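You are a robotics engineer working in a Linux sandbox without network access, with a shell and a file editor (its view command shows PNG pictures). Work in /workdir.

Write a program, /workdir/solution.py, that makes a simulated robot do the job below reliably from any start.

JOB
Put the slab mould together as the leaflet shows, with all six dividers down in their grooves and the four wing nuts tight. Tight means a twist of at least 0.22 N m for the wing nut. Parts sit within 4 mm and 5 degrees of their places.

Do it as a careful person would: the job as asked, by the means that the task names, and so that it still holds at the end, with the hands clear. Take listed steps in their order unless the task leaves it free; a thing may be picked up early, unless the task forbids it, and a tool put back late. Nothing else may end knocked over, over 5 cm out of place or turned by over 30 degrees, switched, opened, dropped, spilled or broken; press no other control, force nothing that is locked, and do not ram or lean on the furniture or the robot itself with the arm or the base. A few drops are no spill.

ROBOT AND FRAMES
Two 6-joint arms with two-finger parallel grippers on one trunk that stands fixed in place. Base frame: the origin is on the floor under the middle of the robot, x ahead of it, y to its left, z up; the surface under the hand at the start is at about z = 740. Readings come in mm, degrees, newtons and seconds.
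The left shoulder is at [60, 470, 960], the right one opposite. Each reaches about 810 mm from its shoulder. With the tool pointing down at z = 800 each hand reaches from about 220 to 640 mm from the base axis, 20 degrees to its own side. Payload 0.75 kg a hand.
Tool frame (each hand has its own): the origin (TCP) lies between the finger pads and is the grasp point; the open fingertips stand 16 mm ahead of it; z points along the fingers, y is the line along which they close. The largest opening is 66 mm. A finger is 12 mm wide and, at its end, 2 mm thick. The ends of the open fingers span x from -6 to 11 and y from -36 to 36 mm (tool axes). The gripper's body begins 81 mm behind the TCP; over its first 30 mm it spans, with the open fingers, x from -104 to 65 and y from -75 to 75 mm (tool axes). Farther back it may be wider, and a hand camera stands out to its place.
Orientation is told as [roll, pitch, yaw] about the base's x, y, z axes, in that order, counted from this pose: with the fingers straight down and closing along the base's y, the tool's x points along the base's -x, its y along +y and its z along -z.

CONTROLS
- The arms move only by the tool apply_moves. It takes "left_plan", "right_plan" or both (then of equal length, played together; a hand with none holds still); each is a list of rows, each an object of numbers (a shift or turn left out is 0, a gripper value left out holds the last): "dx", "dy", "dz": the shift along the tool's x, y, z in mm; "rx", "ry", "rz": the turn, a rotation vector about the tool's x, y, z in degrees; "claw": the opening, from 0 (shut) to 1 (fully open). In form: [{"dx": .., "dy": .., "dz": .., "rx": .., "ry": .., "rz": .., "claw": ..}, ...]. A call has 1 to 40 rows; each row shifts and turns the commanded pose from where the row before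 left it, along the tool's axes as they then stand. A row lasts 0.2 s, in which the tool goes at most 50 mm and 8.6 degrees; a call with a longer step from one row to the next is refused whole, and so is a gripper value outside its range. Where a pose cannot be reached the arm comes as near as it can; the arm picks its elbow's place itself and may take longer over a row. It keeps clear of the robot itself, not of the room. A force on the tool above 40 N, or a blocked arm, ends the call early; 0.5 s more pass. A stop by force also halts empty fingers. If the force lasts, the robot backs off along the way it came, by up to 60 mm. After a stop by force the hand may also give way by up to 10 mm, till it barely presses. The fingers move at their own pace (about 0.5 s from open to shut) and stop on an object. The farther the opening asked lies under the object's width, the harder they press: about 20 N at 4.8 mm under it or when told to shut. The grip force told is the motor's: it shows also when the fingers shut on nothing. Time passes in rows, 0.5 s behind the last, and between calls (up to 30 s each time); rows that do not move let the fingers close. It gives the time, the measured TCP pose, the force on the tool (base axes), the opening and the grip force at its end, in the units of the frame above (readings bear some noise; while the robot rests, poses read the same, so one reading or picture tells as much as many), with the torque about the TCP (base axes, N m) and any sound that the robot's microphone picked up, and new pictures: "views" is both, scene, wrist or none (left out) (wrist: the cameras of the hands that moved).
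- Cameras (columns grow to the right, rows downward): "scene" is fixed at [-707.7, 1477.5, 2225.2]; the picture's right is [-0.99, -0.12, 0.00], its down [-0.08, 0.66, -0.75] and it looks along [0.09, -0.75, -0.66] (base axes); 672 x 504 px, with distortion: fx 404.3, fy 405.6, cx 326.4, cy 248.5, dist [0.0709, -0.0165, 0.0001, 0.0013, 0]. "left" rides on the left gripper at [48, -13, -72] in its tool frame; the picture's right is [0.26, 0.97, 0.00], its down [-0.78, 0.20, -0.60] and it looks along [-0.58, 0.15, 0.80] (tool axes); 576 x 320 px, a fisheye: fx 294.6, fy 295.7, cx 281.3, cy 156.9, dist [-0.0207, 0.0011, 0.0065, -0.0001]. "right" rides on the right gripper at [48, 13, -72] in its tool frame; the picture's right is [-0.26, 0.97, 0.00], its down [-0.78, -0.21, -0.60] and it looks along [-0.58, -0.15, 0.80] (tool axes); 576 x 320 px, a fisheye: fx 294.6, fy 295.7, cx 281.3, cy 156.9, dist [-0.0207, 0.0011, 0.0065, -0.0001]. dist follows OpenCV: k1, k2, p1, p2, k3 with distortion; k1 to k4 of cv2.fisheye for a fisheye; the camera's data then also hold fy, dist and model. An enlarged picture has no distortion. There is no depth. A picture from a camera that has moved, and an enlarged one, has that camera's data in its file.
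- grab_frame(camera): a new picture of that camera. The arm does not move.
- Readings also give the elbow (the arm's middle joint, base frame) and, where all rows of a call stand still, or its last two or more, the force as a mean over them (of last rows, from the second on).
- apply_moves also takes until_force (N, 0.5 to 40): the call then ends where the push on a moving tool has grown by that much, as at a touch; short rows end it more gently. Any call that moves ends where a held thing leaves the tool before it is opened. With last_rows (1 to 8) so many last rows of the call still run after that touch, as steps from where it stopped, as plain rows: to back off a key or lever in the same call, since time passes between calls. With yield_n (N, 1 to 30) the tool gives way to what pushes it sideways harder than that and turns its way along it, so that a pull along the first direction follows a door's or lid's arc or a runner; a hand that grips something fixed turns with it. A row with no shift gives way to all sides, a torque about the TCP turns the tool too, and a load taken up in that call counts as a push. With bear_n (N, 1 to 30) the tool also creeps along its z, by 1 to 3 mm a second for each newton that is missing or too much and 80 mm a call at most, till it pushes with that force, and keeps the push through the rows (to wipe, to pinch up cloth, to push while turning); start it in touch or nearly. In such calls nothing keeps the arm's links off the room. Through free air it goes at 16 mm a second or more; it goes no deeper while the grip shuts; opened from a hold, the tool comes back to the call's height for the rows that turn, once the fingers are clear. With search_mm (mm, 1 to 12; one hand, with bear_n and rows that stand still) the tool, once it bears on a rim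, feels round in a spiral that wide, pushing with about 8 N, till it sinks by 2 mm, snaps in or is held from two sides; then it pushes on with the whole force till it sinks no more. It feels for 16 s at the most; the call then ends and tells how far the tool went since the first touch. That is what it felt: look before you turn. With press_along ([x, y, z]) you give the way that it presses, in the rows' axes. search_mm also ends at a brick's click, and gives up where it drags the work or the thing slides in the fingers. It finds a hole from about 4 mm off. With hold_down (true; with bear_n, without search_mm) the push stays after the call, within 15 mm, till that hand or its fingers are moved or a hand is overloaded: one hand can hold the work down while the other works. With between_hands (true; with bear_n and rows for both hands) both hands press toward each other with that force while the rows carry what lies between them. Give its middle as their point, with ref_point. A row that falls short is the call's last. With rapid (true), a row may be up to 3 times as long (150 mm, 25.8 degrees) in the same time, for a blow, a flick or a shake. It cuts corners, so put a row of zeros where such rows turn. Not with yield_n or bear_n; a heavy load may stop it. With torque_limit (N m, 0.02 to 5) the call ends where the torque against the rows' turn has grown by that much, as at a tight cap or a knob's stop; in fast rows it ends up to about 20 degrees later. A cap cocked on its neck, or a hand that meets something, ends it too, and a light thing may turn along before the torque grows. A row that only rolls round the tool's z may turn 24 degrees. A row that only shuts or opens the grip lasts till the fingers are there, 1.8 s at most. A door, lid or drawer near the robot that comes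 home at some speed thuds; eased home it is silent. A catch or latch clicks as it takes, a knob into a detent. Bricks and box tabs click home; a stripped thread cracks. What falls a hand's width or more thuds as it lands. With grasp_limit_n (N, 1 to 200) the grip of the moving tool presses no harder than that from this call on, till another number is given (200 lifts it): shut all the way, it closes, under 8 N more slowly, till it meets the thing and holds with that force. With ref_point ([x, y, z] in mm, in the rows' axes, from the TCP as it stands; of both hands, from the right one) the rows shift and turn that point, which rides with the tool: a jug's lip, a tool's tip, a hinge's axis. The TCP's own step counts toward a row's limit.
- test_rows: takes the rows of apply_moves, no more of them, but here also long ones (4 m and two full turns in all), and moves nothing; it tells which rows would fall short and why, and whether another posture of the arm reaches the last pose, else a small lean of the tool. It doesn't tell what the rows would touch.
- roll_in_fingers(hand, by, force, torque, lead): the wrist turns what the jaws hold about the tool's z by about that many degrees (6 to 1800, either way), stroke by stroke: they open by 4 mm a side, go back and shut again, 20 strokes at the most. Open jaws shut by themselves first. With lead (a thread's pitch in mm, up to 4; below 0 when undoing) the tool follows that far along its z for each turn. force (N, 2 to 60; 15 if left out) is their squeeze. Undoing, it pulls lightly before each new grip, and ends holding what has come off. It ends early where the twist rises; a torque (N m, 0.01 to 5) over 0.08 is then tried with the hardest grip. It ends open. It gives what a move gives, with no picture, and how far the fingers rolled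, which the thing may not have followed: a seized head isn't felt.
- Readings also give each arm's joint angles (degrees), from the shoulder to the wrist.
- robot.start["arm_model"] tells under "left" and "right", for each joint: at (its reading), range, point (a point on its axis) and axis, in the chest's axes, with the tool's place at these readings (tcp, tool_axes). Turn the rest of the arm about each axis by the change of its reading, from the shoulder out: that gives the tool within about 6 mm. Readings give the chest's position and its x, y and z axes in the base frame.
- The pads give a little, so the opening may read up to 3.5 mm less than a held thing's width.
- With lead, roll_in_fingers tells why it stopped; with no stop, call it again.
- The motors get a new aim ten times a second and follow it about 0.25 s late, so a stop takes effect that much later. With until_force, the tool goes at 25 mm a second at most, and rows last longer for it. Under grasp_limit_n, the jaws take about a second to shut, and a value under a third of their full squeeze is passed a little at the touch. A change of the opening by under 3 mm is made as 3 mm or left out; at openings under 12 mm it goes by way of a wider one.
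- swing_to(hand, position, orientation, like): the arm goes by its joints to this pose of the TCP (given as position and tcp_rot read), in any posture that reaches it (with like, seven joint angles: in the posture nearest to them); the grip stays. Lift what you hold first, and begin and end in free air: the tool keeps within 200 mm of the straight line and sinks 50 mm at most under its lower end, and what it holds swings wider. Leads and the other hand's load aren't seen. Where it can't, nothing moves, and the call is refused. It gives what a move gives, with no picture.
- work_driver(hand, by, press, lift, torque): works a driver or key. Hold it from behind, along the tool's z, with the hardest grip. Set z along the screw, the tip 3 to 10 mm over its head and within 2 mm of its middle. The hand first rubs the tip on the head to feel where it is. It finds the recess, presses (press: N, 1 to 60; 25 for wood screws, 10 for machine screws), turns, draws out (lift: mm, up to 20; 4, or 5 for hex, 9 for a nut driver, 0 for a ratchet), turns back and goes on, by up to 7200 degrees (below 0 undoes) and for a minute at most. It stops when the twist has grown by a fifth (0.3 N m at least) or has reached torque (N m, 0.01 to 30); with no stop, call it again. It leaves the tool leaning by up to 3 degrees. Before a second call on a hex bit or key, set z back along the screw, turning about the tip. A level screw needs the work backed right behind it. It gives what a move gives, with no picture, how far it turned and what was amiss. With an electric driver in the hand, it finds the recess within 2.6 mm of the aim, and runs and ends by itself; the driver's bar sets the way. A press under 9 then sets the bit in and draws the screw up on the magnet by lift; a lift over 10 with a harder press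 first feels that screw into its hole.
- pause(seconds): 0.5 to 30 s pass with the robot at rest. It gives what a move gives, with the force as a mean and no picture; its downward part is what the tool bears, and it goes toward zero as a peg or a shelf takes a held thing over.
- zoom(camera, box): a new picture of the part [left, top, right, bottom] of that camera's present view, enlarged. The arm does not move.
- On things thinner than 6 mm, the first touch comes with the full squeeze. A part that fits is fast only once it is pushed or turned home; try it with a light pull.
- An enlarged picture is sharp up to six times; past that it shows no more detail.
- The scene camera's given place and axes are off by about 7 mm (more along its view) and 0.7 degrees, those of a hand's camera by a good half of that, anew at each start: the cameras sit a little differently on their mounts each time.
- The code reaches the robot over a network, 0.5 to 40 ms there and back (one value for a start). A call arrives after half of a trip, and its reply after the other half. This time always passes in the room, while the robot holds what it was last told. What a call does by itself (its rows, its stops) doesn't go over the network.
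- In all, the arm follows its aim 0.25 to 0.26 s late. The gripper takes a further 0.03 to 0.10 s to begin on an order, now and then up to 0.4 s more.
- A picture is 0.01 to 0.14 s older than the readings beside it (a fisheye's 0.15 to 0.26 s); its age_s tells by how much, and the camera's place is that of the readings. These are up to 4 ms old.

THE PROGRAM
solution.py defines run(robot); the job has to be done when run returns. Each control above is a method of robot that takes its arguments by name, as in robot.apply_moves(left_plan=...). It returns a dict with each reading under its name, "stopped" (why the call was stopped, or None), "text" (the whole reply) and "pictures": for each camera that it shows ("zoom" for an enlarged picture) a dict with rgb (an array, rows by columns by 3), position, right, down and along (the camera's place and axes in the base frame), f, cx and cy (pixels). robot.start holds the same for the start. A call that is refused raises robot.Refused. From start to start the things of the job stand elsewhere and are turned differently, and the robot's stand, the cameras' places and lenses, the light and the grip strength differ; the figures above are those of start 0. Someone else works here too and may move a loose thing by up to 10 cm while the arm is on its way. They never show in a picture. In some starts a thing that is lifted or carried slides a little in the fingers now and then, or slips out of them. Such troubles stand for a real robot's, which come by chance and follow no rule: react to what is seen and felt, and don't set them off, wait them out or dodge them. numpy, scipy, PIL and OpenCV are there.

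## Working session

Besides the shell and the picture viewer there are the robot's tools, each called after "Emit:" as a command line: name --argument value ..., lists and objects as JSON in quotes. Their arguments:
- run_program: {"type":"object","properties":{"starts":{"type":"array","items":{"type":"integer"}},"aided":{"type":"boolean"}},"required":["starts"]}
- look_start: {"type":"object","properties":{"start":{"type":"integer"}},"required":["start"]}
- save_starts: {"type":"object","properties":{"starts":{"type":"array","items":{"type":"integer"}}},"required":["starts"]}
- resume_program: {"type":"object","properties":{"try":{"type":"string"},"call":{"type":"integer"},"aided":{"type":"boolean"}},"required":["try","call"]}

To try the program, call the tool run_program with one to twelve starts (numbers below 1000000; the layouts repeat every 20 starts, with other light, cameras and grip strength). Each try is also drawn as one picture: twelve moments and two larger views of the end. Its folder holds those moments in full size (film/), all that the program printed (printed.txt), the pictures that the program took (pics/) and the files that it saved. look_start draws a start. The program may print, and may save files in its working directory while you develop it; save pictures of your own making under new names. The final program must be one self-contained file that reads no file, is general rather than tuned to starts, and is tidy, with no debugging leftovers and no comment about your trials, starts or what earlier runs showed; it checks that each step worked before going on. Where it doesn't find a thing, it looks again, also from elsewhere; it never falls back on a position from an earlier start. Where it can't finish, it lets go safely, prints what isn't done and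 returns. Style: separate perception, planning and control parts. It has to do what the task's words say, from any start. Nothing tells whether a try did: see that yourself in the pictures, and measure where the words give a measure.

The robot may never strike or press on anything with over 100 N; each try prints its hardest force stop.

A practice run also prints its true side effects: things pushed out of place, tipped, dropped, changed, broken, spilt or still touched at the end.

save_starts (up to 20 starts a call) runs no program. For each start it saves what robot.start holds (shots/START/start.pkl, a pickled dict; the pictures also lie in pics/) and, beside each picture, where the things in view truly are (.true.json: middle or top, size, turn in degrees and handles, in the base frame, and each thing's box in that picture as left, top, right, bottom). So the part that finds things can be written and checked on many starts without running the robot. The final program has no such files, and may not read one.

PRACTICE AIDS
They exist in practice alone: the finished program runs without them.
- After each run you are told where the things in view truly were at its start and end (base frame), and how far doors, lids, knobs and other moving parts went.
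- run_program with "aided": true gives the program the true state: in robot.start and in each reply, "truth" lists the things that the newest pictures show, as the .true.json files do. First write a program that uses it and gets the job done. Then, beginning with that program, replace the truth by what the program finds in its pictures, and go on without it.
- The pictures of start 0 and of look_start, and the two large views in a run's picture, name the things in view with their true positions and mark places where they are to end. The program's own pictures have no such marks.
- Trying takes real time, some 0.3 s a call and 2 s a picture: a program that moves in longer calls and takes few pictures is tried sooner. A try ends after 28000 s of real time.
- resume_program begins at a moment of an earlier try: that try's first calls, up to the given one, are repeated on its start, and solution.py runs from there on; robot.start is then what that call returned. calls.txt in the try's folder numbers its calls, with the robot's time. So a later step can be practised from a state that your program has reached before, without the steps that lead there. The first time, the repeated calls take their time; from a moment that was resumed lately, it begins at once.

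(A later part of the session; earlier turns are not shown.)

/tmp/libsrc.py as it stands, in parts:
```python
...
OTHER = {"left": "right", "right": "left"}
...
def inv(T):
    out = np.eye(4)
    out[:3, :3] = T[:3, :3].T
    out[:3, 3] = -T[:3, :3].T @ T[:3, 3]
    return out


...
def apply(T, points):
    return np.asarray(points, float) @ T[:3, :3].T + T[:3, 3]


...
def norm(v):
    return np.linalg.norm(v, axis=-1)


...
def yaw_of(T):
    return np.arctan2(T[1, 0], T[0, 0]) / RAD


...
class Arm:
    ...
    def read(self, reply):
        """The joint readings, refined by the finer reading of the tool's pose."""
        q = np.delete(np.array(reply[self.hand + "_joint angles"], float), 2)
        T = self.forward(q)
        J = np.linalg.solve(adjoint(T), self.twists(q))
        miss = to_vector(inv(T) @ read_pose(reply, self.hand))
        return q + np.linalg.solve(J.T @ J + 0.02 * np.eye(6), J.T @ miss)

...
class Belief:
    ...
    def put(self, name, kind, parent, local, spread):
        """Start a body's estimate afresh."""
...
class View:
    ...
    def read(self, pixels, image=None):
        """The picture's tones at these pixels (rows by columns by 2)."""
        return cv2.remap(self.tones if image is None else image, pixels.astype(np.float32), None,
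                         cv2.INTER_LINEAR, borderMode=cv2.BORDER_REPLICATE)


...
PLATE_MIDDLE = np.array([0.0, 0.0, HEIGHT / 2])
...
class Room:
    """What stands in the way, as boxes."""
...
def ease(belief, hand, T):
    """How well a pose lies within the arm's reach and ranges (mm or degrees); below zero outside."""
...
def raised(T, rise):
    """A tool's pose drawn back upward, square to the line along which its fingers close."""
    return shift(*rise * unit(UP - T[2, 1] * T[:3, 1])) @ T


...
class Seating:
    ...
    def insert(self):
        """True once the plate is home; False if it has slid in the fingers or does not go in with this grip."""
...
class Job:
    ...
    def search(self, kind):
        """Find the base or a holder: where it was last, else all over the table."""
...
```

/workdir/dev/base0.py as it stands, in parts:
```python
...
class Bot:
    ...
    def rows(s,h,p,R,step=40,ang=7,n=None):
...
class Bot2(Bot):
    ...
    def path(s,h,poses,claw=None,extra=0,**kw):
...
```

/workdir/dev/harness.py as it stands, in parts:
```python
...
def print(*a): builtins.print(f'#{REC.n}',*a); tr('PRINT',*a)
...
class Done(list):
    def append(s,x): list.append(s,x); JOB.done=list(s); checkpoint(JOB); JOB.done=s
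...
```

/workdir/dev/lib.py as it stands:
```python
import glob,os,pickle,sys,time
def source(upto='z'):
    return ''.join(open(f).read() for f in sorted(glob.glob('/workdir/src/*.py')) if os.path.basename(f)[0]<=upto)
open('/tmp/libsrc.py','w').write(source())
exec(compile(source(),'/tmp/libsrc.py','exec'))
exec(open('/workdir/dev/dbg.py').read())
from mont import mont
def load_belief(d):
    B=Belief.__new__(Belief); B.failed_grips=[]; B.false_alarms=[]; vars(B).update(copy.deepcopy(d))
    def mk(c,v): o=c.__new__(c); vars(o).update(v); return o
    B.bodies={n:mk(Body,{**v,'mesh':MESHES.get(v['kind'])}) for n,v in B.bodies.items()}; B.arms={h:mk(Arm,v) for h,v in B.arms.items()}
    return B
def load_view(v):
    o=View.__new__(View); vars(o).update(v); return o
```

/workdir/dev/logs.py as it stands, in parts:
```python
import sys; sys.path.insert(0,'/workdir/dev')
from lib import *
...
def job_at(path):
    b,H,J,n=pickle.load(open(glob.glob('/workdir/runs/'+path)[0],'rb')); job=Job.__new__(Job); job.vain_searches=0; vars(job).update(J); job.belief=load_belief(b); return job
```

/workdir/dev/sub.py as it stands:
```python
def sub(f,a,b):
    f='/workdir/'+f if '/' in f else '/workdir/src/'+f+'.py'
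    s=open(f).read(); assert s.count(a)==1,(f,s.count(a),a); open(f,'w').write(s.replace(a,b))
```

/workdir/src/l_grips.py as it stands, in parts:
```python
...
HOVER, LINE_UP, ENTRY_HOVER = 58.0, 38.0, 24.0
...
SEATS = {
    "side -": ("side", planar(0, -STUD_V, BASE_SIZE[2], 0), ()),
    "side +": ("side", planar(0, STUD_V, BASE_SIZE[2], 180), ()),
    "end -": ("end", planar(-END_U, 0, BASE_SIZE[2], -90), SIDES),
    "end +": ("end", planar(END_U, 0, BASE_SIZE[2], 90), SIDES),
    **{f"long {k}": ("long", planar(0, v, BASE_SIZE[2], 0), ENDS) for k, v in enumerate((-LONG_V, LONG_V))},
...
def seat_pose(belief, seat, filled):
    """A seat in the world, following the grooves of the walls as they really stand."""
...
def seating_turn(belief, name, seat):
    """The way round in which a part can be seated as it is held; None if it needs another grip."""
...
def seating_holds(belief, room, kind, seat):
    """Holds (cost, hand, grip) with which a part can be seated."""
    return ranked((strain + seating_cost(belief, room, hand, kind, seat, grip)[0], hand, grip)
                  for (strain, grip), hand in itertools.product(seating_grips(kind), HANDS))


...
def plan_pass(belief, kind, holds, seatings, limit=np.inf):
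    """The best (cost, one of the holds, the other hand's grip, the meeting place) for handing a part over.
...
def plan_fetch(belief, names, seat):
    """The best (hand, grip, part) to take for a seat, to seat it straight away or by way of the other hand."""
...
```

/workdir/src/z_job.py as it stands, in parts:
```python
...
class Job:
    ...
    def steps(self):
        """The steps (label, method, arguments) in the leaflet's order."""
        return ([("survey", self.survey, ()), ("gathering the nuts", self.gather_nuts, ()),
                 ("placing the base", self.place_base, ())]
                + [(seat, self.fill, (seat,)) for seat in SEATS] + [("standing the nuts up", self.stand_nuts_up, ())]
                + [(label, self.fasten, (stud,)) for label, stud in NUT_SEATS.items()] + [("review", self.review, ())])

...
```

```bash
cd /workdir; for x in 200:179 203:163 206:282 206:460 210:450; do s=${x%:*}; c=${x#*:}; echo "--- $s"; grep -v "   fit" runs/032_start$s/trace.txt | awk -F'[# ]' -v a=$((c-14)) -v b=$((c+45)) '$2>=a && $2<=b' | grep -v -E "check ends|peck|CHECKP|lowered|released" | cut -c1-150 | head -14; done
```

```text
--- 200
#165 clasp right end #0 gap 11.2
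#179 !! apply_moves: ['stopped in row 7 (right hand): the held thing left the tool; the commanded pose is now the measured one']
#179 PRINT end -: the end #0 has slipped out of the hand
#180 search plate end #0 [368.  -88.7 812.1] yaw 0 pitch 0 roll 0 tilt 0 
#188 found plate end #0 [369.7 -88.2 782.2] yaw -0 pitch -2 roll 0 tilt 2 
#197 inspected True end #0 [368.7 -88.3 783.4] yaw -0 pitch -1 roll 1 tilt 1 
#197 == carry end #1 left [ 0.  0. 26.] faces [ 0.  0. -1.] end #1 [475.  318.7 775. ] yaw 3 pitch -0 roll -0 tilt 0 
#204 clasp left end #1 gap 11.2
--- 203
#155 == carry side #3 left [ 0.  0. 26.] faces [ 0.  0. -1.] side #3 [416.3 482.6 775. ] yaw -5 pitch 0 roll 0 tilt 0 
#162 clasp left side #3 gap 19.6
#163 !! apply_moves: ['stopped in row 7 (left hand): the held thing left the tool; the commanded pose is now the measured one']
#163 PRINT side +: the side #3 has slipped out of the hand
#164 search plate side #3 [415.4 482.8 807.6] yaw -5 pitch -0 roll 0 tilt 0 
#171 found plate side #3 [414.3 488.5 782.2] yaw -5 pitch 2 roll 15 tilt 15 
#180 inspected True side #3 [415.1 482.6 777.2] yaw -5 pitch 0 roll 0 tilt 0 
#180 == carry side #3 left [ 0.  0. 26.] faces [ 0.  0. -1.] side #3 [415.1 482.6 777.2] yaw -5 pitch 0 roll 0 tilt 0 
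#188 clasp left side #3 gap 19.6
--- 206
#272 == carry short #2 right [-74.   0.  26.] faces [ 0.53 -0.   -0.85] short #2 [ 436.8 -174.9  775. ] yaw -11 pitch 0 roll 0 tilt 0 
#279 clasp right short #2 gap 3.2
#281 pass short #2 held [-74.  -0.  25.] faces [ 0.53 -0.   -0.85] to [-12.   0.  26.] faces [-0.41  0.   -0.91] [300.  43. 850.]
#282 !! apply_moves: ['stopped in row 6 (right hand): the held thing left the tool; the commanded pose is now the measured one']
#282 PRINT short 0: the short #2 has slipped out of the hand
#282 search plate short #2 [ 419.3 -191.2  876.5] yaw -27 pitch 6 roll 10 tilt 11 
#289 found plate short #2 [ 411.8 -168.2  776.4] yaw -11 pitch -0 roll -8 tilt 8 
#298 inspected True short #2 [ 411.7 -167.7  774.2] yaw -11 pitch 0 roll -7 tilt 7 
#298 == carry short #2 right [-74.   0.  26.] faces [ 0.69  0.   -0.72] short #2 [ 411.7 -167.7  774.2] yaw -11 pitch 0 roll -7 tilt 7 
#305 clasp right short #2 gap 3.2
#307 pass short #2 held [-74.   0.  25.] faces [ 0.69 -0.   -0.73] to [ 0.  0. 26.] faces [-0.21  0.   -0.98] [300.  37. 850.]
#318 clasp left short #2 gap 3.2
--- 206
#450 == carry short #5 right [-74.   0.  26.] faces [ 0.69  0.   -0.72] short #5 [ 414.7 -293.9  775. ] yaw -11 pitch 0 roll -1 tilt 1 
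#457 clasp right short #5 gap 3.2
#459 pass short #5 held [-75.   0.  30.] faces [ 0.85 -0.   -0.53] to [ 0.  0. 26.] faces [ 0.  0. -1.] [300.  40. 850.]
#460 !! apply_moves: ['stopped in row 30 (right hand): the held thing left the tool; the commanded pose is now the measured one']
#460 PRINT short 3: the short #5 has slipped out of the hand
#460 search plate short #5 [296.3  37.9 872. ] yaw 91 pitch 0 roll 0 tilt 0 
#466 found plate short #5 [302.2 -54.6 774.2] yaw 71 pitch -23 roll 91 tilt 91 
#477 inspected True short #5 [300.1 -53.4 779.7] yaw 71 pitch -24 roll 88 tilt 88 
#477 == carry short #5 right [70.  3. 25.] EDGES [ 0. -1. -0.] short #5 [300.1 -53.4 779.7] yaw 71 pitch -24 roll 88 tilt 88 
#489 clasp right short #5 gap 48.6
#491 pass short #5 held [69.  4. 25.] EDGES [-0.06 -1.   -0.  ] to [ 0.  0. 26.] faces [ 0.  0. -1.] [329.  30. 851.]
--- 210
#437 == carry short #5 right [-74.   0.  26.] faces [ 0.69 -0.   -0.72] short #5 [ 490.7 -337.1  775. ] yaw -5 pitch 0 roll -1 tilt 1 
#446 clasp right short #5 gap 3.2
#448 pass short #5 held [-74.  -0.  27.] faces [ 0.69  0.01 -0.72] to [ 0.  0. 26.] faces [-0.07  0.   -1.  ] [300.  40. 850.]
#450 !! apply_moves: ['stopped in row 5 (right hand): the held thing left the tool; the commanded pose is now the measured one']
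#450 PRINT short 3: the short #5 has slipped out of the hand
#450 search plate short #5 [ 483.1 -342.8  876.1] yaw -14 pitch 2 roll 7 tilt 7 
#457 found plate short #5 [ 484.2 -385.7  743.3] yaw -1 pitch 0 roll 92 tilt 92 
#466 inspected True short #5 [ 484.  -385.7  743.8] yaw -1 pitch 1 roll 91 tilt 91 
#466 == carry short #5 right [-70.   3.  25.] EDGES [ 0. -1. -0.] short #5 [ 484.  -385.7  743.8] yaw -1 pitch 1 roll 91 tilt 91 
#472 stayed 4.3 [4.7, -0.1, -3.0]
#475 stayed 4.2 [-4.0, -3.1, 1.4]
#478 PRINT short 3: the right hand did not get hold of the short #5
#479 search plate short #5 [ 483.4 -385.9  743.1] yaw -1 pitch 0 roll 90 tilt 90 
#485 found plate short #5 [ 484.1 -385.4  744.1] yaw -1 pitch 1 roll 89 tilt 89 
```

```bash
cd /workdir; cat > /tmp/t4.py <<'E'
import glob,re,numpy as np
from collections import Counter
C=Counter(); rows=[]
for d in sorted(glob.glob('/workdir/runs/02[6-9]*')+glob.glob('/workdir/runs/03[02]*')):
    try: L=open(d+'/trace.txt').read().split('\n')
    except Exception: continue
    cur=None
    for l in L:
        m=re.search(r'== carry (\w+) #\d (\w+) \[(.*?)\] (\w+) \[(.*?)\]',l)
        if m:
            pad=[float(x) for x in m[3].split()]; z=[float(x) for x in m[5].split()]
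            cur=(m[1],'end-held' if abs(pad[0])>55 else 'mid'); C[cur]+=1; z0=z; p0=pad
        m=re.search(r'pass (\w+) #\d held \[(.*?)\] (\w+) \[(.*?)\]',l)
        if m and cur and cur[1]=='end-held' and z0 is not None:
            z=[float(x) for x in m[4].split()]; p=[float(x) for x in m[2].split()]
            a=np.degrees(np.arccos(np.clip(np.dot(z,z0)/np.linalg.norm(z)/np.linalg.norm(z0),-1,1)))
            if a>3 or np.linalg.norm(np.subtract(p,p0))>3: rows.append((d[-12:],cur[0],round(a),np.subtract(p,p0)))
            z0=None
        if 'slipped out' in l and 'nut' not in l: C[cur+('DROP',)]+=1; print(d[-12:],l[:80],cur)
print(C); print(*rows,sep='\n')
E
python3 /tmp/t4.py
```

```text
/027_start10 #331 PRINT short 0: the short #2 has slipped out of the hand ('short', 'mid')
/027_start12 #317 PRINT long 0: the long #0 has slipped out of the hand ('long', 'mid')
/028_start10 #294 PRINT long 0: the long #0 has slipped out of the hand ('long', 'mid')
/028_start40 #194 PRINT end +: the end #1 has slipped out of the hand ('end', 'mid')
030_start139 #108 PRINT side +: the side #2 has slipped out of the hand ('side', 'mid')
032_start200 #179 PRINT end -: the end #0 has slipped out of the hand ('end', 'end-held')
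032_start203 #163 PRINT side +: the side #3 has slipped out of the hand ('side', 'mid')
032_start206 #282 PRINT short 0: the short #2 has slipped out of the hand ('short', 'end-held')
032_start206 #460 PRINT short 3: the short #5 has slipped out of the hand ('short', 'end-held')
032_start209 #343 PRINT short 0: the short #2 has slipped out of the hand ('short', 'mid')
032_start210 #450 PRINT short 3: the short #5 has slipped out of the hand ('short', 'end-held')
Counter({('short', 'end-held'): 127, ('side', 'mid'): 120, ('long', 'mid'): 108, ('end', 'mid'): 107, ('short', 'mid'): 101, ('long', 'end-held'): 13, ('end', 'end-held'): 12, ('short', 'end-held', 'DROP'): 3, ('short', 'mid', 'DROP'): 2, ('long', 'mid', 'DROP'): 2, ('side', 'mid', 'DROP'): 2, ('end', 'mid', 'DROP'): 1, ('side', 'end-held'): 1, ('end', 'end-held', 'DROP'): 1})
('/027_start13', 'short', 1, array([2., 0., 3.]))
('029_start103', 'short', 2, array([ 3., -0., -6.]))
('030_start143', 'short', 1, array([ 1.,  0., 11.]))
('032_start206', 'short', 14, array([-1.,  0.,  4.]))
('032_start206', 'short', 3, array([-1.,  1.,  0.]))
```

```bash
cd /workdir; for d in runs/032_start2* runs/030_start1*; do echo -n "${d:5} $(grep -o 'front [0-9.]*' $d/trace.txt | cut -c1-10) "; grep " pass " $d/trace.txt | sed 's/.*\[\(.*\)\]$/\1/' | awk '{printf "%s,%s ",$1,$2}'; echo; done; cat src/h_plates.py
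```

```text
032_start200 front 198. 300.,-39. 300.,45. 
032_start201 front 337. 300.,1. 300.,-0. 300.,-1. 
032_start202 front 243. 300.,41. 300.,40. 
032_start203 front 195. 300.,37. 300.,37. 
032_start204 front 298. 300.,49. 300.,49. 300.,40. 300.,40. 300.,40. 300.,41. 
032_start205 front 292. 300.,49. 300.,49. 300.,41. 300.,40. 300.,40. 300.,40. 
032_start206 front 195. 300.,43. 300.,37. 300.,37. 300.,37. 300.,40. 329.,30. 
032_start207 front 294. 300.,-39. 300.,40. 300.,40. 
032_start208 front 244. 300.,40. 300.,39. 
032_start209 front 244. 300.,-52. 300.,-41. 
032_start210 front 243. 300.,40. 300.,40. 261.,34. 
032_start211 front 240. 300.,40. 300.,40. 300.,40. 300.,39. 
030_start120 front 198. 300.,-38. 300.,45. 
030_start122 front 243. 300.,40. 299.,41. 
030_start123 front 195. 300.,37. 300.,37. 
030_start126 front 195. 300.,44. 300.,37. 300.,37. 300.,42. 
030_start130 front 244. 300.,40. 300.,40. 
030_start132 front 246. 300.,40. 300.,40. 
030_start135 front 294. 300.,-0. 300.,40. 
030_start137 front 240. 300.,39. 300.,39. 
030_start138 front 295. 300.,-38. 300.,39. 
030_start139 front 237. 300.,1. 300.,40. 
030_start143 front 195. 300.,37. 300.,37. 
030_start146 front 195. 300.,43. 300.,37. 300.,37. 300.,37. 
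# ----------------------------------------------------------------------------
# Perception: finding a wall or a divider that has fallen
# ----------------------------------------------------------------------------

PLATE_MIDDLE = np.array([0.0, 0.0, HEIGHT / 2])
FLIPS = [turn_about(PLATE_MIDDLE, vector) for vector in 180 * np.eye(4, 3, -1)]


def rendered(belief, plan, eye):
    """The tones that the known things should have in a plan drawn from an eye, and their heights."""
    rays = unit(plan.points[plan.valid] - eye)
    depth, tone, _ = cast(eye, rays, [(belief.bodies[name].mesh, belief.pose(name)) for name in belief.visible()])
    tones, heights = np.zeros_like(plan.tones), np.full(plan.valid.shape, TABLE_Z, np.float32)
    tones[plan.valid], heights[plan.valid] = tone - TABLE_TONE, np.maximum(eye[2] + depth * rays[:, 2], TABLE_Z)
    return tones, heights


class Clues:
    """What a view shows that the known things don't explain: edges, and the colour of a kind of plate."""

    def __init__(self, belief, view, kind):
        plan = Plan(belief, view, TABLE_Z + 20, 2.0)
        self.eye, self.origin, self.pitch = belief.pose(view.camera)[:3, 3], plan.points[0, 0], plan.pitch
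        expected, heights = rendered(belief, plan, self.eye)
        steps = norm(np.concatenate(np.gradient(np.dstack([expected, heights / 60]), axis=(0, 1)), -1))
        fresh = ~ndimage.binary_dilation((steps > 0.05) | ~plan.valid, iterations=1)
        gx, gy = np.gradient(plan.tones, axis=(0, 1))
        xx, yy, xy = (gx * gx).sum(-1), (gy * gy).sum(-1), (gx * gy).sum(-1)
        edges = np.dstack([yy - xx, -2 * xy]) * (fresh / (xx + yy + 0.04 ** 2))[..., None]
        colour, shade = MATERIALS[kind]
        own = tones(colour) - TABLE_TONE - (shade / 3, 0, 0)
        unknown, unlike = (norm((plan.tones - tone) / (0.45, 0.1, 0.13)) for tone in (expected, own))
        colour = np.clip(np.minimum(unknown, 2.5) - unlike, -1, 1) * plan.valid
        self.maps = np.dstack([cv2.GaussianBlur(np.float32(np.dstack([edges, colour])), (0, 0), 1.5), heights])

    def read(self, points):
        """The places of points in the plan, and the maps there; nothing where known things hide them."""
        rays = points - np.float32(self.eye)
        flat = rays[..., :2] * (np.float32(self.origin[2] - self.eye[2]) / rays[..., 2:])
        flat = (flat + np.float32(self.eye - self.origin)[:2]) / np.float32(self.pitch)
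        maps = cv2.remap(self.maps, np.ascontiguousarray(flat[..., ::-1]), None, cv2.INTER_LINEAR)
        return flat, maps[..., :3] * (points[..., 2:] > maps[..., 3:] - 4)

    def score(self, kind, poses):
        """How well a plate shows in each of these poses of its middle."""
        half, total = np.array([LENGTH[kind], THICKNESS[kind], HEIGHT]) / 2, 0
        eye = np.einsum("nji,nj->ni", poses[:, :3, :3], self.eye - poses[:, :3, 3]) / half
        for axis, count in ((0, 12), (2, 4)):
            for face, rim in itertools.product((-1, 1), repeat=2):
                line = np.tile([rim, face, rim], (count, 1)).astype(float)
                line[:, axis] = np.linspace(-0.9, 0.9, count)
                flat, maps = self.read(placed_points(poses, line * half))
                x, y = unit(flat[:, -1] - flat[:, 0]).T
                seen = (eye[:, 1] * face > 1) | (eye[:, 2 - axis] * rim > 1)
                total = total + seen * (maps[..., :2].sum(1) * np.c_[x * x - y * y, 2 * x * y]).sum(1) / 48
        inside = np.array(list(itertools.product(np.linspace(-0.93, 0.93, 12), [0], (-0.7, 0, 0.7))))
        return total + 0.5 * self.read(placed_points(poses, inside * half))[1][..., 2].mean(1)


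def placed_points(poses, points):
    return np.float32(points) @ np.float32(poses[:, :3, :3]).transpose(0, 2, 1) + np.float32(poses[:, None, :3, 3])


def pose_stack(shifts, turns):
    poses = np.tile(np.eye(4), (len(shifts), 1, 1))
    poses[:, :3, :3], poses[:, :3, 3] = turns.as_matrix(), shifts
    return poses


def fallen_poses(belief, kind, last, random, count=30000):
    """Chance poses of a plate's middle that rest on the known things around its last pose."""
    wide = np.where(random.random((count, 1)) < 0.3, 3.0, 1.0)
    x, y, yaw = (random.normal(size=(count, 3)) * wide * (30, 40, 14)).T
    roll = np.where(random.random(count) < 0.6, random.choice((-90, 0, 90), count), random.uniform(-110, 110, count))
    pitch = random.normal(size=count) * np.where(random.random(count) < 0.5, 0.1, 10)
    poses = planar(*apply(last, PLATE_MIDDLE)[:2], 0, yaw_of(last)) @ pose_stack(
        np.c_[x, y, 0 * x], Rotation.from_euler("xyz", np.c_[roll, pitch, yaw], degrees=True))
    grid = np.stack(np.meshgrid(*(np.arange(a, b, 3.0) for a, b in zip(WORK_LOW, WORK_HIGH)), [TABLE_Z], indexing="ij"), -1)
    floor = floor_heights(belief, grid.reshape(-1, 3)).reshape(grid.shape[:2])
    points = placed_points(poses, box_points(MESHES[kind].low, MESHES[kind].high, 26) - PLATE_MIDDLE)
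    cells = np.clip((points[..., :2] - WORK_LOW) / 3 + 0.5, 0, np.subtract(floor.shape, 1)).astype(int)
    poses[:, 2, 3] = (floor[cells[..., 0], cells[..., 1]] - points[..., 2]).max(1)
    return poses


def plate_guesses(belief, name, clues, places):
    """Poses (score, pose) of a lost plate that suit the clues, the best first. places: where it may stand upright."""
    kind, last, random = belief.bodies[name].kind, belief.pose(name), np.random.default_rng(len(clues))

    def score(poses):
        return sum(clue.score(kind, poses) for clue in clues) / len(clues)

    standing = np.array([T @ shift(along, 0, HEIGHT / 2) for T in places for along in range(-90, 91, 10)])
    poses = np.concatenate([standing, fallen_poses(belief, kind, last, random)])
    poses = poses[np.argsort(-score(poses))[:120]]
    for width in np.geomspace(1.5, 0.2, 14):
        steps = random.normal(size=(24 * len(poses), 6)) * width * (8, 3, 3, 8, 2, 2)
        steps *= random.random(steps.shape) < 0.6
        steps[::24] = 0
        trials = np.repeat(poses, 24, 0) @ pose_stack(steps[:, :3], Rotation.from_rotvec(steps[:, 3:], degrees=True))
        poses = trials[score(trials).reshape(-1, 24).argmax(1) + 24 * np.arange(len(poses))]
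    guesses, scores = [], score(poses)
    for k in np.argsort(-scores):
        T = max((poses[k] @ shift(*-PLATE_MIDDLE) @ flip for flip in FLIPS), key=lambda T: (T * last)[:3, :3].sum())
        if all(np.abs(to_vector(inv(T) @ other) / (25, 8, 8, 20, 6, 6)).max() > 1 for _, other in guesses):
            guesses.append((scores[k], T))
    return guesses


def find_plate(belief, view, name, clues, places):
    """Search for a lost plate: the best fit to the newest view, on a copy of the belief, or None."""
    trials = []
    for score, T in plate_guesses(belief, name, clues, places)[:3]:
        twin = belief.copy()
        twin.put(name, twin.bodies[name].kind, "base", inv(twin.pose("base")) @ T, np.zeros(6))
        twin.attach(name, None)
        twin.loosen(name, (5, 3, 3, 7, 2, 2), PLATE_MIDDLE)
        fit = Fit(twin, [view], [name])
        count, share = showing(fit, [name])
        if count > 20 and share > 0.4:
            trials.append((share + 3 * score, fit))
    return max(trials, key=lambda trial: trial[0], default=(0, None))[1]
```

```bash
cd /workdir; cat > /tmp/ed.py <<'E'
import sys; sys.path.insert(0,'/workdir/dev')
from sub import sub
sub('l_grips','''    """A pose in the air for a part at which both hands reach their grips on it, or None."""''','''    """A pose in the air, over the table if it can be, at which both hands reach their grips on a part; or None."""''')
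sub('l_grips','''    options = [(0, None)]
    for x, y, turn, pitch in itertools.product((300, 340), (0, -40, 40), range(-45, 46, 15), (0, -12, 12)):''','''    options = []
    for x, y, turn, pitch in itertools.product((300, 335, 370), (0, -40, 40), range(-45, 46, 15), (0, -12, 12)):''')
sub('l_grips','''        options.append((0.03 * abs(turn) + 0.2 * abs(pitch) - min(spare, 30), T))
''','''        if spare > 1:
            overhang = max(belief.front + 60 - apply(T, PLATE_MIDDLE)[0], 0)
            options.append((0.03 * abs(turn) + 0.2 * abs(pitch) + 0.25 * overhang - min(spare, 30), T))
''')
E
python3 /tmp/ed.py; cat > /tmp/t5.py <<'E'
import sys,re; sys.path.insert(0,'/workdir/dev')
from logs import *
for run in ('032_start201','032_start204','032_start207','032_start206'):
    cks=sorted(glob.glob(f'/workdir/runs/{run}/ck*.pkl'),key=lambda f:int(re.findall(r'ck(\d+)',f)[0]))
    seen=set()
    for f in cks:
        job=job_at(f[14:]); B=job.belief
        if 'placing the base' not in job.done: continue
        seat=next((s for s in SEATS if s not in job.done),None)
        if seat is None or seat in seen: continue
        seen.add(seat); kind=SEATS[seat][0]
        names=[n for n,b in B.bodies.items() if b.kind==kind and n not in job.filled.values() and b.known]
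        t=time.time(); P=seat_pose(B,seat,job.filled); hand,grip,name=plan_fetch(B,names,P)
        B.put(name,kind,hand,inv(grip),np.zeros(6))
        if seating_turn(B,name,P) is None:
            c,_,g,m=plan_pass(B,kind,[(0,hand,grip)],seating_holds(B,Room(B),kind,P))
            print(run,seat,B.front,apply(m,PLATE_MIDDLE).round(),round(yaw_of(m)),[round(min(ease(B,h,raised(m@x,r)) for r in(0,HOVER))) for h,x in((hand,grip),(OTHER[hand],g))],round(time.time()-t,1))
E
python3 /tmp/t5.py
```

```text
032_start201 end - 337.5 [396. -66. 893.] -45 [33, 40] 2.8
032_start201 short 2 337.5 [397.  67. 893.] 45 [37, 39] 1.7
032_start201 short 3 337.5 [397.  67. 893.] 45 [36, 39] 1.5
032_start204 long 0 298.5 [370.  49. 875.] 90 [55, 46] 1.9
032_start204 long 1 298.5 [370.  49. 875.] 90 [54, 46] 1.8
032_start204 short 0 298.5 [370.  40. 875.] 90 [51, 50] 1.9
032_start204 short 1 298.5 [370.  40. 875.] 90 [49, 39] 1.7
032_start204 short 2 298.5 [370.  40. 875.] 90 [49, 39] 1.6
032_start204 short 3 298.5 [370.  40. 875.] 90 [49, 39] 1.5
032_start207 end - 294.0 [370. -39. 875.] -90 [48, 50] 1.5
032_start207 short 2 294.0 [370.  40. 875.] 90 [46, 39] 2.1
032_start207 short 3 294.0 [370.  40. 875.] 90 [46, 39] 1.9
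032_start206 short 0 195.0 [300.  44. 875.] 90 [45, 56] 5.0
032_start206 short 1 195.0 [300.  37. 875.] 90 [34, 46] 3.3
032_start206 short 2 195.0 [300.  37. 875.] 90 [34, 46] 3.0
032_start206 short 3 195.0 [300.  37. 875.] 90 [34, 46] 2.4
```

```bash
cd /workdir; cat > /tmp/ed.py <<'E'
import sys; sys.path.insert(0,'/workdir/dev')
from sub import sub
sub('l_grips','itertools.product((300, 335, 370), (0, -40, 40)','itertools.product((300, 345, 390), (0, -40, 40)')
sub('l_grips','''            overhang = max(belief.front + 60 - apply(T, PLATE_MIDDLE)[0], 0)
''','''            overhang = max(belief.front + 50 - x, 0)
''')
E
python3 /tmp/ed.py; python3 /tmp/t5.py | awk 'NR%2==1'; cat src/d_belief.py src/l_haul.py
```

```text
032_start201 end - 337.5 [390. -39. 875.] -90 [47, 38] 2.9
032_start201 short 3 337.5 [390.  80. 875.] 90 [47, 57] 2.1
032_start204 long 1 298.5 [390.  49. 875.] 90 [59, 34] 2.3
032_start204 short 1 298.5 [390.  80. 875.] 90 [51, 57] 2.3
032_start204 short 3 298.5 [390.  80. 875.] 90 [52, 57] 2.0
032_start207 short 2 294.0 [345.  40. 875.] 90 [40, 43] 2.1
032_start206 short 0 195.0 [300.  44. 875.] 90 [45, 56] 4.7
032_start206 short 2 195.0 [300.  37. 875.] 90 [34, 46] 3.0
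# ----------------------------------------------------------------------------
# Perception: what is believed about the things and the arms' errors
# ----------------------------------------------------------------------------

OFFSET_SPREAD = np.array([1.5, 1.5, 1.5, 3.0, 2.5, 3.0])
SAG_MEAN = np.zeros(4)
SAG_SPREAD = np.array([1.0, 1.0, 1.5, 1.5])
SLACK_SPREAD = np.array([0.3, 0.3, 0.3, 0.5, 0.5, 0.5])
MOUNT_SPREAD = (3.0, 3.0, 3.0, 0.4, 0.4, 0.4)


class Body:
    """A thing, its pose in its parent's frame (a body, a hand or None) and its rows in the state."""

    def __init__(self, kind, rows):
        self.kind, self.rows = kind, rows
        self.mesh = MESHES.get(kind)
        self.parent, self.local, self.known = None, np.eye(4), False


class Belief:
    """One Gaussian over the arms' joint errors, the cameras' mounts and all poses."""

    def __init__(self, start):
        self.arms = {hand: Arm(start, hand) for hand in HANDS}
        self.mean, self.cov = np.zeros(0), np.zeros((0, 0))
        self.bodies, self.rows, self.joints, self.gap = {}, {}, {}, {}
        self.front, self.back = 200.0, 1000.0
        self.failed_grips, self.false_alarms = [], []
        for hand in HANDS:
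            self.rows[hand] = self._grow(np.r_[OFFSET_SPREAD, SAG_SPREAD, SLACK_SPREAD])
            self.mean[self.rows[hand][6:10]] = SAG_MEAN
            self.joints[hand] = self.arms[hand].read(start)
            mount = inv(read_pose(start, hand)) @ camera_pose(start["pictures"][hand])
            self.put(hand + " camera", "camera", hand, mount, MOUNT_SPREAD)
            self.put(hand + " palm", "palm", hand, np.eye(4), np.zeros(6))
        self.follow(start)

    def _grow(self, spread):
        rows = len(self.mean) + np.arange(len(spread))
        self.mean = np.r_[self.mean, np.zeros(len(spread))]
        self.cov = np.pad(self.cov, (0, len(spread)))
        self.cov[rows, rows] = np.square(spread)
        return rows

    def put(self, name, kind, parent, local, spread):
        """Start a body's estimate afresh."""
        if name not in self.bodies:
            self.bodies[name] = Body(kind, self._grow(np.zeros(6)))
        body = self.bodies[name]
        body.parent, body.local, body.known = parent, local, True
        self.cov[body.rows, :] = self.cov[:, body.rows] = 0
        self.cov[body.rows, body.rows] = np.square(spread)

    def put_as_seen(self, name, kind, T, camera, spread):
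        """Start the estimate of a thing on a level surface that shares the error of the camera that saw it."""
        self.put(name, kind, None, T, np.zeros(6))
        eye, twist = self.frame(camera)
        ray = (T - eye)[:3, 3]
        moved = twist[:3] + np.cross(twist[3:].T, T[:3, 3]).T
        moved -= np.outer(ray, moved[2] / ray[2])
        change = np.eye(len(self.mean))
        change[self.bodies[name].rows] = np.r_[T[:3, :3].T @ moved, np.outer(T[2, :3], twist[5] / RAD)]
        self.cov = change @ self.cov @ change.T
        self.loosen(name, spread)

    def loosen(self, name, spread, about=(0, 0, 0)):
        """Allow for an unseen motion of the body, in its own axes, that turns it about one of its points."""
        rows = self.bodies[name].rows
        root = np.linalg.solve(adjoint(np.eye(4)), adjoint(shift(*about))) * spread
        self.cov[np.ix_(rows, rows)] += root @ root.T

    def forget(self, name):
        """Count a body as lost; its pose stays the last one known."""
        self.attach(name, None)
        self.bodies[name].known = False

    def children(self, name):
        return [other for other, body in self.bodies.items() if body.parent == name and body.known]

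    def copy(self):
        """A belief of its own, to try an idea on."""
        twin = copy.copy(self)
        twin.mean, twin.cov, twin.joints, twin.gap = self.mean.copy(), self.cov.copy(), {**self.joints}, {**self.gap}
        twin.bodies = {name: copy.copy(body) for name, body in self.bodies.items()}
        return twin

    def adopt(self, twin):
        vars(self).update(vars(twin))

    def attach(self, name, parent):
        """Let the body ride with another parent from now on, where it is."""
        body = self.bodies[name]
        T, twist = self.frame(name)
        above, above_twist = self.frame(parent)
        change = np.eye(len(self.mean))
        change[body.rows] = np.linalg.solve(adjoint(T), twist - above_twist)
        self.cov = change @ self.cov @ change.T
        body.parent, body.local = parent, inv(above) @ T

    def follow(self, reply):
        """Take new readings: a joint that has moved has a new share of slack."""
        for hand in HANDS:
            q = self.arms[hand].read(reply)
            keep = np.exp(-np.abs(q - self.joints[hand]) / 6.0 - 0.002)
            rows = self.rows[hand][10:]
            self.mean[rows] *= keep
            self.cov[rows, :] *= keep[:, None]
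            self.cov[:, rows] *= keep
            self.cov[rows, rows] += (1 - keep ** 2) * SLACK_SPREAD ** 2
            self.joints[hand], self.gap[hand] = q, reply[hand + "_finger_gap"]
            for sign, kind in ((1, "finger+"), (-1, "finger-")):
                self.put(f"{hand} {kind}", kind, hand, shift(y=sign * self.gap[hand] / 2), (0, 0.1, 0, 0, 0, 0))
            frames = self.arms[hand].frames(q)
            self.put(hand + " forearm", "forearm", hand, inv(frames[5]) @ frames[2], np.zeros(6))

    def error_terms(self, hand, q):
        """How the joints' true angles depart from the readings q, per unit of the arm's rows."""
        load = self.arms[hand].load(q)
        sag = np.zeros((6, 4))
        sag[1:5] = np.diag([0.4 * load[0, 1] + 0.3 * load[1, 1] + 0.5 * load[2, 1],
                            0.4 * load[1, 2] + 0.6 * load[2, 2], 3 * load[2, 3], 3 * load[2, 4]])
        return np.c_[np.eye(6), sag, np.eye(6)]

    def true_joints(self, hand, q):
        return q + self.error_terms(hand, q) @ self.mean[self.rows[hand]]

    def readings_for(self, hand, T):
        """What the joints read when the tool truly has this pose; None beyond reach."""
        true = q = self.arms[hand].inverse(T)
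        if true is not None:
            q = 2 * true - self.true_joints(hand, true)
        return q

    def frame(self, name, step=None):
        """World pose of a body or hand, and its twist per unit of each state; step: a trial change."""
        twist = np.zeros((6, len(self.mean)))
        if name is None:
            return np.eye(4), twist
        if name in HANDS:
            rows, q = self.rows[name], self.joints[name]
            terms = self.error_terms(name, q)
            q = q + terms @ (self.mean[rows] + (0 if step is None else step[rows]))
            twist[:, rows] = self.arms[name].twists(q) @ terms
            return self.arms[name].forward(q), twist
        body = self.bodies[name]
        above, twist = self.frame(body.parent, step)
        T = above @ body.local
        if step is not None:
            T = T @ to_pose(step[body.rows])
        twist[:, body.rows] += adjoint(T)
        return T, twist

    def pose(self, name):
        if name is None:
            return np.eye(4)
        if name in HANDS:
            return self.arms[name].forward(self.true_joints(name, self.joints[name]))
        return self.pose(self.bodies[name].parent) @ self.bodies[name].local

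    def doubt(self, name, other=None):
        """Standard deviations of a body's pose against another's, in its own axes."""
        T, twist = self.frame(name)
        J = np.linalg.solve(adjoint(T), twist - self.frame(other)[1])
        return np.sqrt(np.maximum(np.diag(J @ self.cov @ J.T), 0))

    def commit(self, step, cov):
        self.mean += step
        self.cov = (cov + cov.T) / 2
        for body in self.bodies.values():
            body.local = body.local @ to_pose(step[body.rows])
            self.mean[body.rows] = 0

    def carrier(self, name):
        """The hand that a body rides with, if any."""
        while name is not None and name not in HANDS:
            name = self.bodies[name].parent
        return name

    def visible(self):
        """The bodies with a mesh whose place is known."""
        return [name for name, body in self.bodies.items() if body.known and body.mesh is not None
                and (body.parent not in self.bodies or self.bodies[body.parent].known)]


# ----------------------------------------------------------------------------
# Planning: hauling the base by two studs to where the nuts can be turned
# ----------------------------------------------------------------------------

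STUD_GRIP_Z = STUD_TOP - 28.0
BASE_FRICTION = 7.0


def obstacle_outlines(belief):
    """Points around the holders and the nuts."""
    rings = [apply(belief.pose(name), [(x, y, 0) for x, y in rectangle(*MESHES[name].solids[0].T[:2])])[:, :2]
             for name in ("wall holder", "divider holder")]
    return np.concatenate([np.linspace(ring, np.roll(ring, 1, 0), 16, False).reshape(-1, 2) for ring in rings]
                          + [circle(*middle_of(belief, name)[:2], 20, 8) for name in nuts_of(belief)])


def base_clearance(centres, yaw, obstacles):
    d = np.abs((obstacles - centres[:, None]) @ rot_z(yaw)[:2, :2]) - MESHES["base"].high[:2]
    return (norm(np.maximum(d, 0)) + np.minimum(d.max(-1), 0)).min(1)


def spot_costs(belief, centres, yaw, obstacles):
    """How ill these places suit the base: studs far from both shoulders, things close by, overhang."""
    R = rot_z(yaw)[:2, :2]
    shoulders = np.array([belief.arms[hand].shoulder[:2] for hand in HANDS])
    far = norm((centres[:, None] + np.array(STUDS) @ R.T)[:, :, None] - shoulders).min(2).max(1)
    clear = base_clearance(centres, yaw, obstacles)
    near_edge = centres[:, 0] - np.abs(R[0]) @ MESHES["base"].high[:2]
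    overhang = belief.front - near_edge
    return (np.maximum(overhang + 12, 0) + 0.5 * np.maximum(far - 555, 0) + 3 * np.maximum(far - 580, 0)
            + 0.6 * np.maximum(28 - clear, 0) + 3 * np.maximum(14 - clear, 0) + 0.15 * abs(wrap(yaw - 90, 180))
            + 0.06 * centres[:, 0] + 0.03 * np.abs(centres[:, 1] - 30)
            + 3 * np.maximum(ROBOT_FRONT + 69 - near_edge, 0) + 3 * np.maximum(overhang - 55, 0))


def densified(corners):
    """Places (x, y, yaw) in short steps through these corners."""
    return np.concatenate([np.linspace(a, b, int(max(norm(b[:2] - a[:2]) / 8, abs(b[2] - a[2]) / 3)) + 1, False)
                           for a, b in zip(corners, corners[1:])] + [corners[-1:]])


def plan_haul(belief, tolerance):
    """Places (x, y, yaw) that lead the base to the best spot; None if it stands well enough."""
    T, obstacles = belief.pose("base"), obstacle_outlines(belief)
    now = np.r_[T[:2, 3], yaw_of(T)]
    centres = np.stack(np.meshgrid(np.arange(340, 560, 5.0), now[1] + np.arange(-110, 111, 5.0)), -1).reshape(-1, 2)
    yaws = now[2] + wrap(np.arange(72, 109, 3) - now[2], 180)
    costs = np.array([spot_costs(belief, centres, yaw, obstacles) + 0.02 * abs(yaw - now[2])
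                      + 0.01 * norm(centres - now[:2]) for yaw in yaws])
    if spot_costs(belief, circle(*now[:2], 3, 8), now[2], obstacles).min() < costs.min() + tolerance:
        return None
    k, n = np.unravel_index(costs.argmin(), costs.shape)
    goal = np.r_[centres[n], yaws[k]]

    def badness(path):
        clear = np.array([base_clearance(place[None, :2], place[2], obstacles)[0] for place in path])
        rear = [place[0] + np.abs(rot_z(place[2])[0, :2]) @ MESHES["base"].high[:2] for place in path]
        return (np.maximum(14 - clear, 0).sum() + np.maximum(np.subtract(rear, belief.back - 8), 0).sum()
                + 0.03 * norm(np.diff(path, axis=0)).sum())

    vias = [(x, y) for x in (goal[0], goal[0] + 25, goal[0] + 50, now[0]) for y in (now[1], *(goal[1] + np.arange(-40, 41, 10)))]
    paths = [np.array([now, goal])] + [np.array([now, (*via, now[2]), (*via, goal[2]), goal]) for via in vias]
    return min(map(densified, paths), key=badness)


def stud_grip(place, stud, heading, lean):
    return tool_pose(apply(planar(*place[:2], TABLE_Z, place[2]), (*stud, STUD_GRIP_Z)), heading, lean) @ shift(*-PAD)


def haul_forces(start, end, studs):
    """The forces on two studs that draw the base from one place to the next, against the friction of its corners."""
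    A, B = (planar(x, y, 0, yaw) for x, y, yaw in (start, end))
    corners = np.c_[rectangle(*MESHES["base"].solids[0].T[:2]), np.zeros(4)]

    def wrenches(points):
        arms = np.asarray(points)[:, :2] @ blend(A, B, 0.5)[:2, :2].T
        return np.hstack([[(1, 0, 0), (0, 1, 0), (-y, x, 0)] for x, y in arms])

    drag = BASE_FRICTION / 4 * unit(apply(B, corners) - apply(A, corners))
    return (np.linalg.pinv(wrenches(studs)) @ wrenches(corners) @ drag.ravel()).reshape(2, 3)


def stud_holds(belief, room, hand, stud, places):
    """Ways (cost, (stud, heading, lean), poses) in which a hand can hold a stud at these places of the base."""
    arm, holds = belief.arms[hand], []
    ahead = bearing(arm.shoulder, stud_grip(places[0], stud, 0, 0)[:3, 3])
    for heading, lean in itertools.product(ahead + np.arange(-90, 91, 15), range(0, 37, 6)):
        poses = [stud_grip(place, stud, heading, lean) for place in places]
        if all(arm.stretch(T) < STRETCH_LIMIT for T in poses):
            cost = 0.3 * lean + sum(access(belief, room, hand, T, 40, (0, 50)) for T in poses) / len(poses)
            holds.append((cost, (stud, heading, lean), poses))
    return ranked(holds)


def plan_stage(belief, path):
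    """The longest first part of a path that two hands can haul, and each one's (stud, heading, lean).

    The jaws should close along the force that they exert, so that it does not rest on friction.
    """
    room = Room(belief, family(belief, "base"))
    count = max(int((np.abs(path[:, 2] - path[0, 2]) < 42).sum()), 2)
    while count >= 2:
        holds = {(hand, stud): stud_holds(belief, room, hand, stud, path[[0, count // 2, count - 1]])
                 for hand, stud in itertools.product(HANDS, STUDS)}
        pairs = []
        for studs in itertools.permutations(STUDS, 2):
            forces = np.array([haul_forces(a, b, studs) for a, b in zip(path, path[1:count])])
            rated = [ranked((cost + 1.5 * np.mean((pulls @ rot_z(grip[1])[:3, 0]) ** 2) + 0.2 * np.mean(norm(pulls) ** 2),
                             grip, poses) for cost, grip, poses in holds[hand, stud])[:10]
                     for hand, stud, pulls in zip(HANDS, studs, forces.swapaxes(0, 1))]
            pairs += [(left[0] + right[0], left, right) for left, right in itertools.product(*rated)]
        for _, (_, left, lefts), (_, right, rights) in ranked(pairs):
            if lefts[0][1, 3] > rights[0][1, 3] + 60 and min(hands_apart(A, B, 40) for A, B in zip(lefts, rights)) > 30:
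                return path[:count], {"left": left, "right": right}
        count = count * 2 // 3
    return None, None
```

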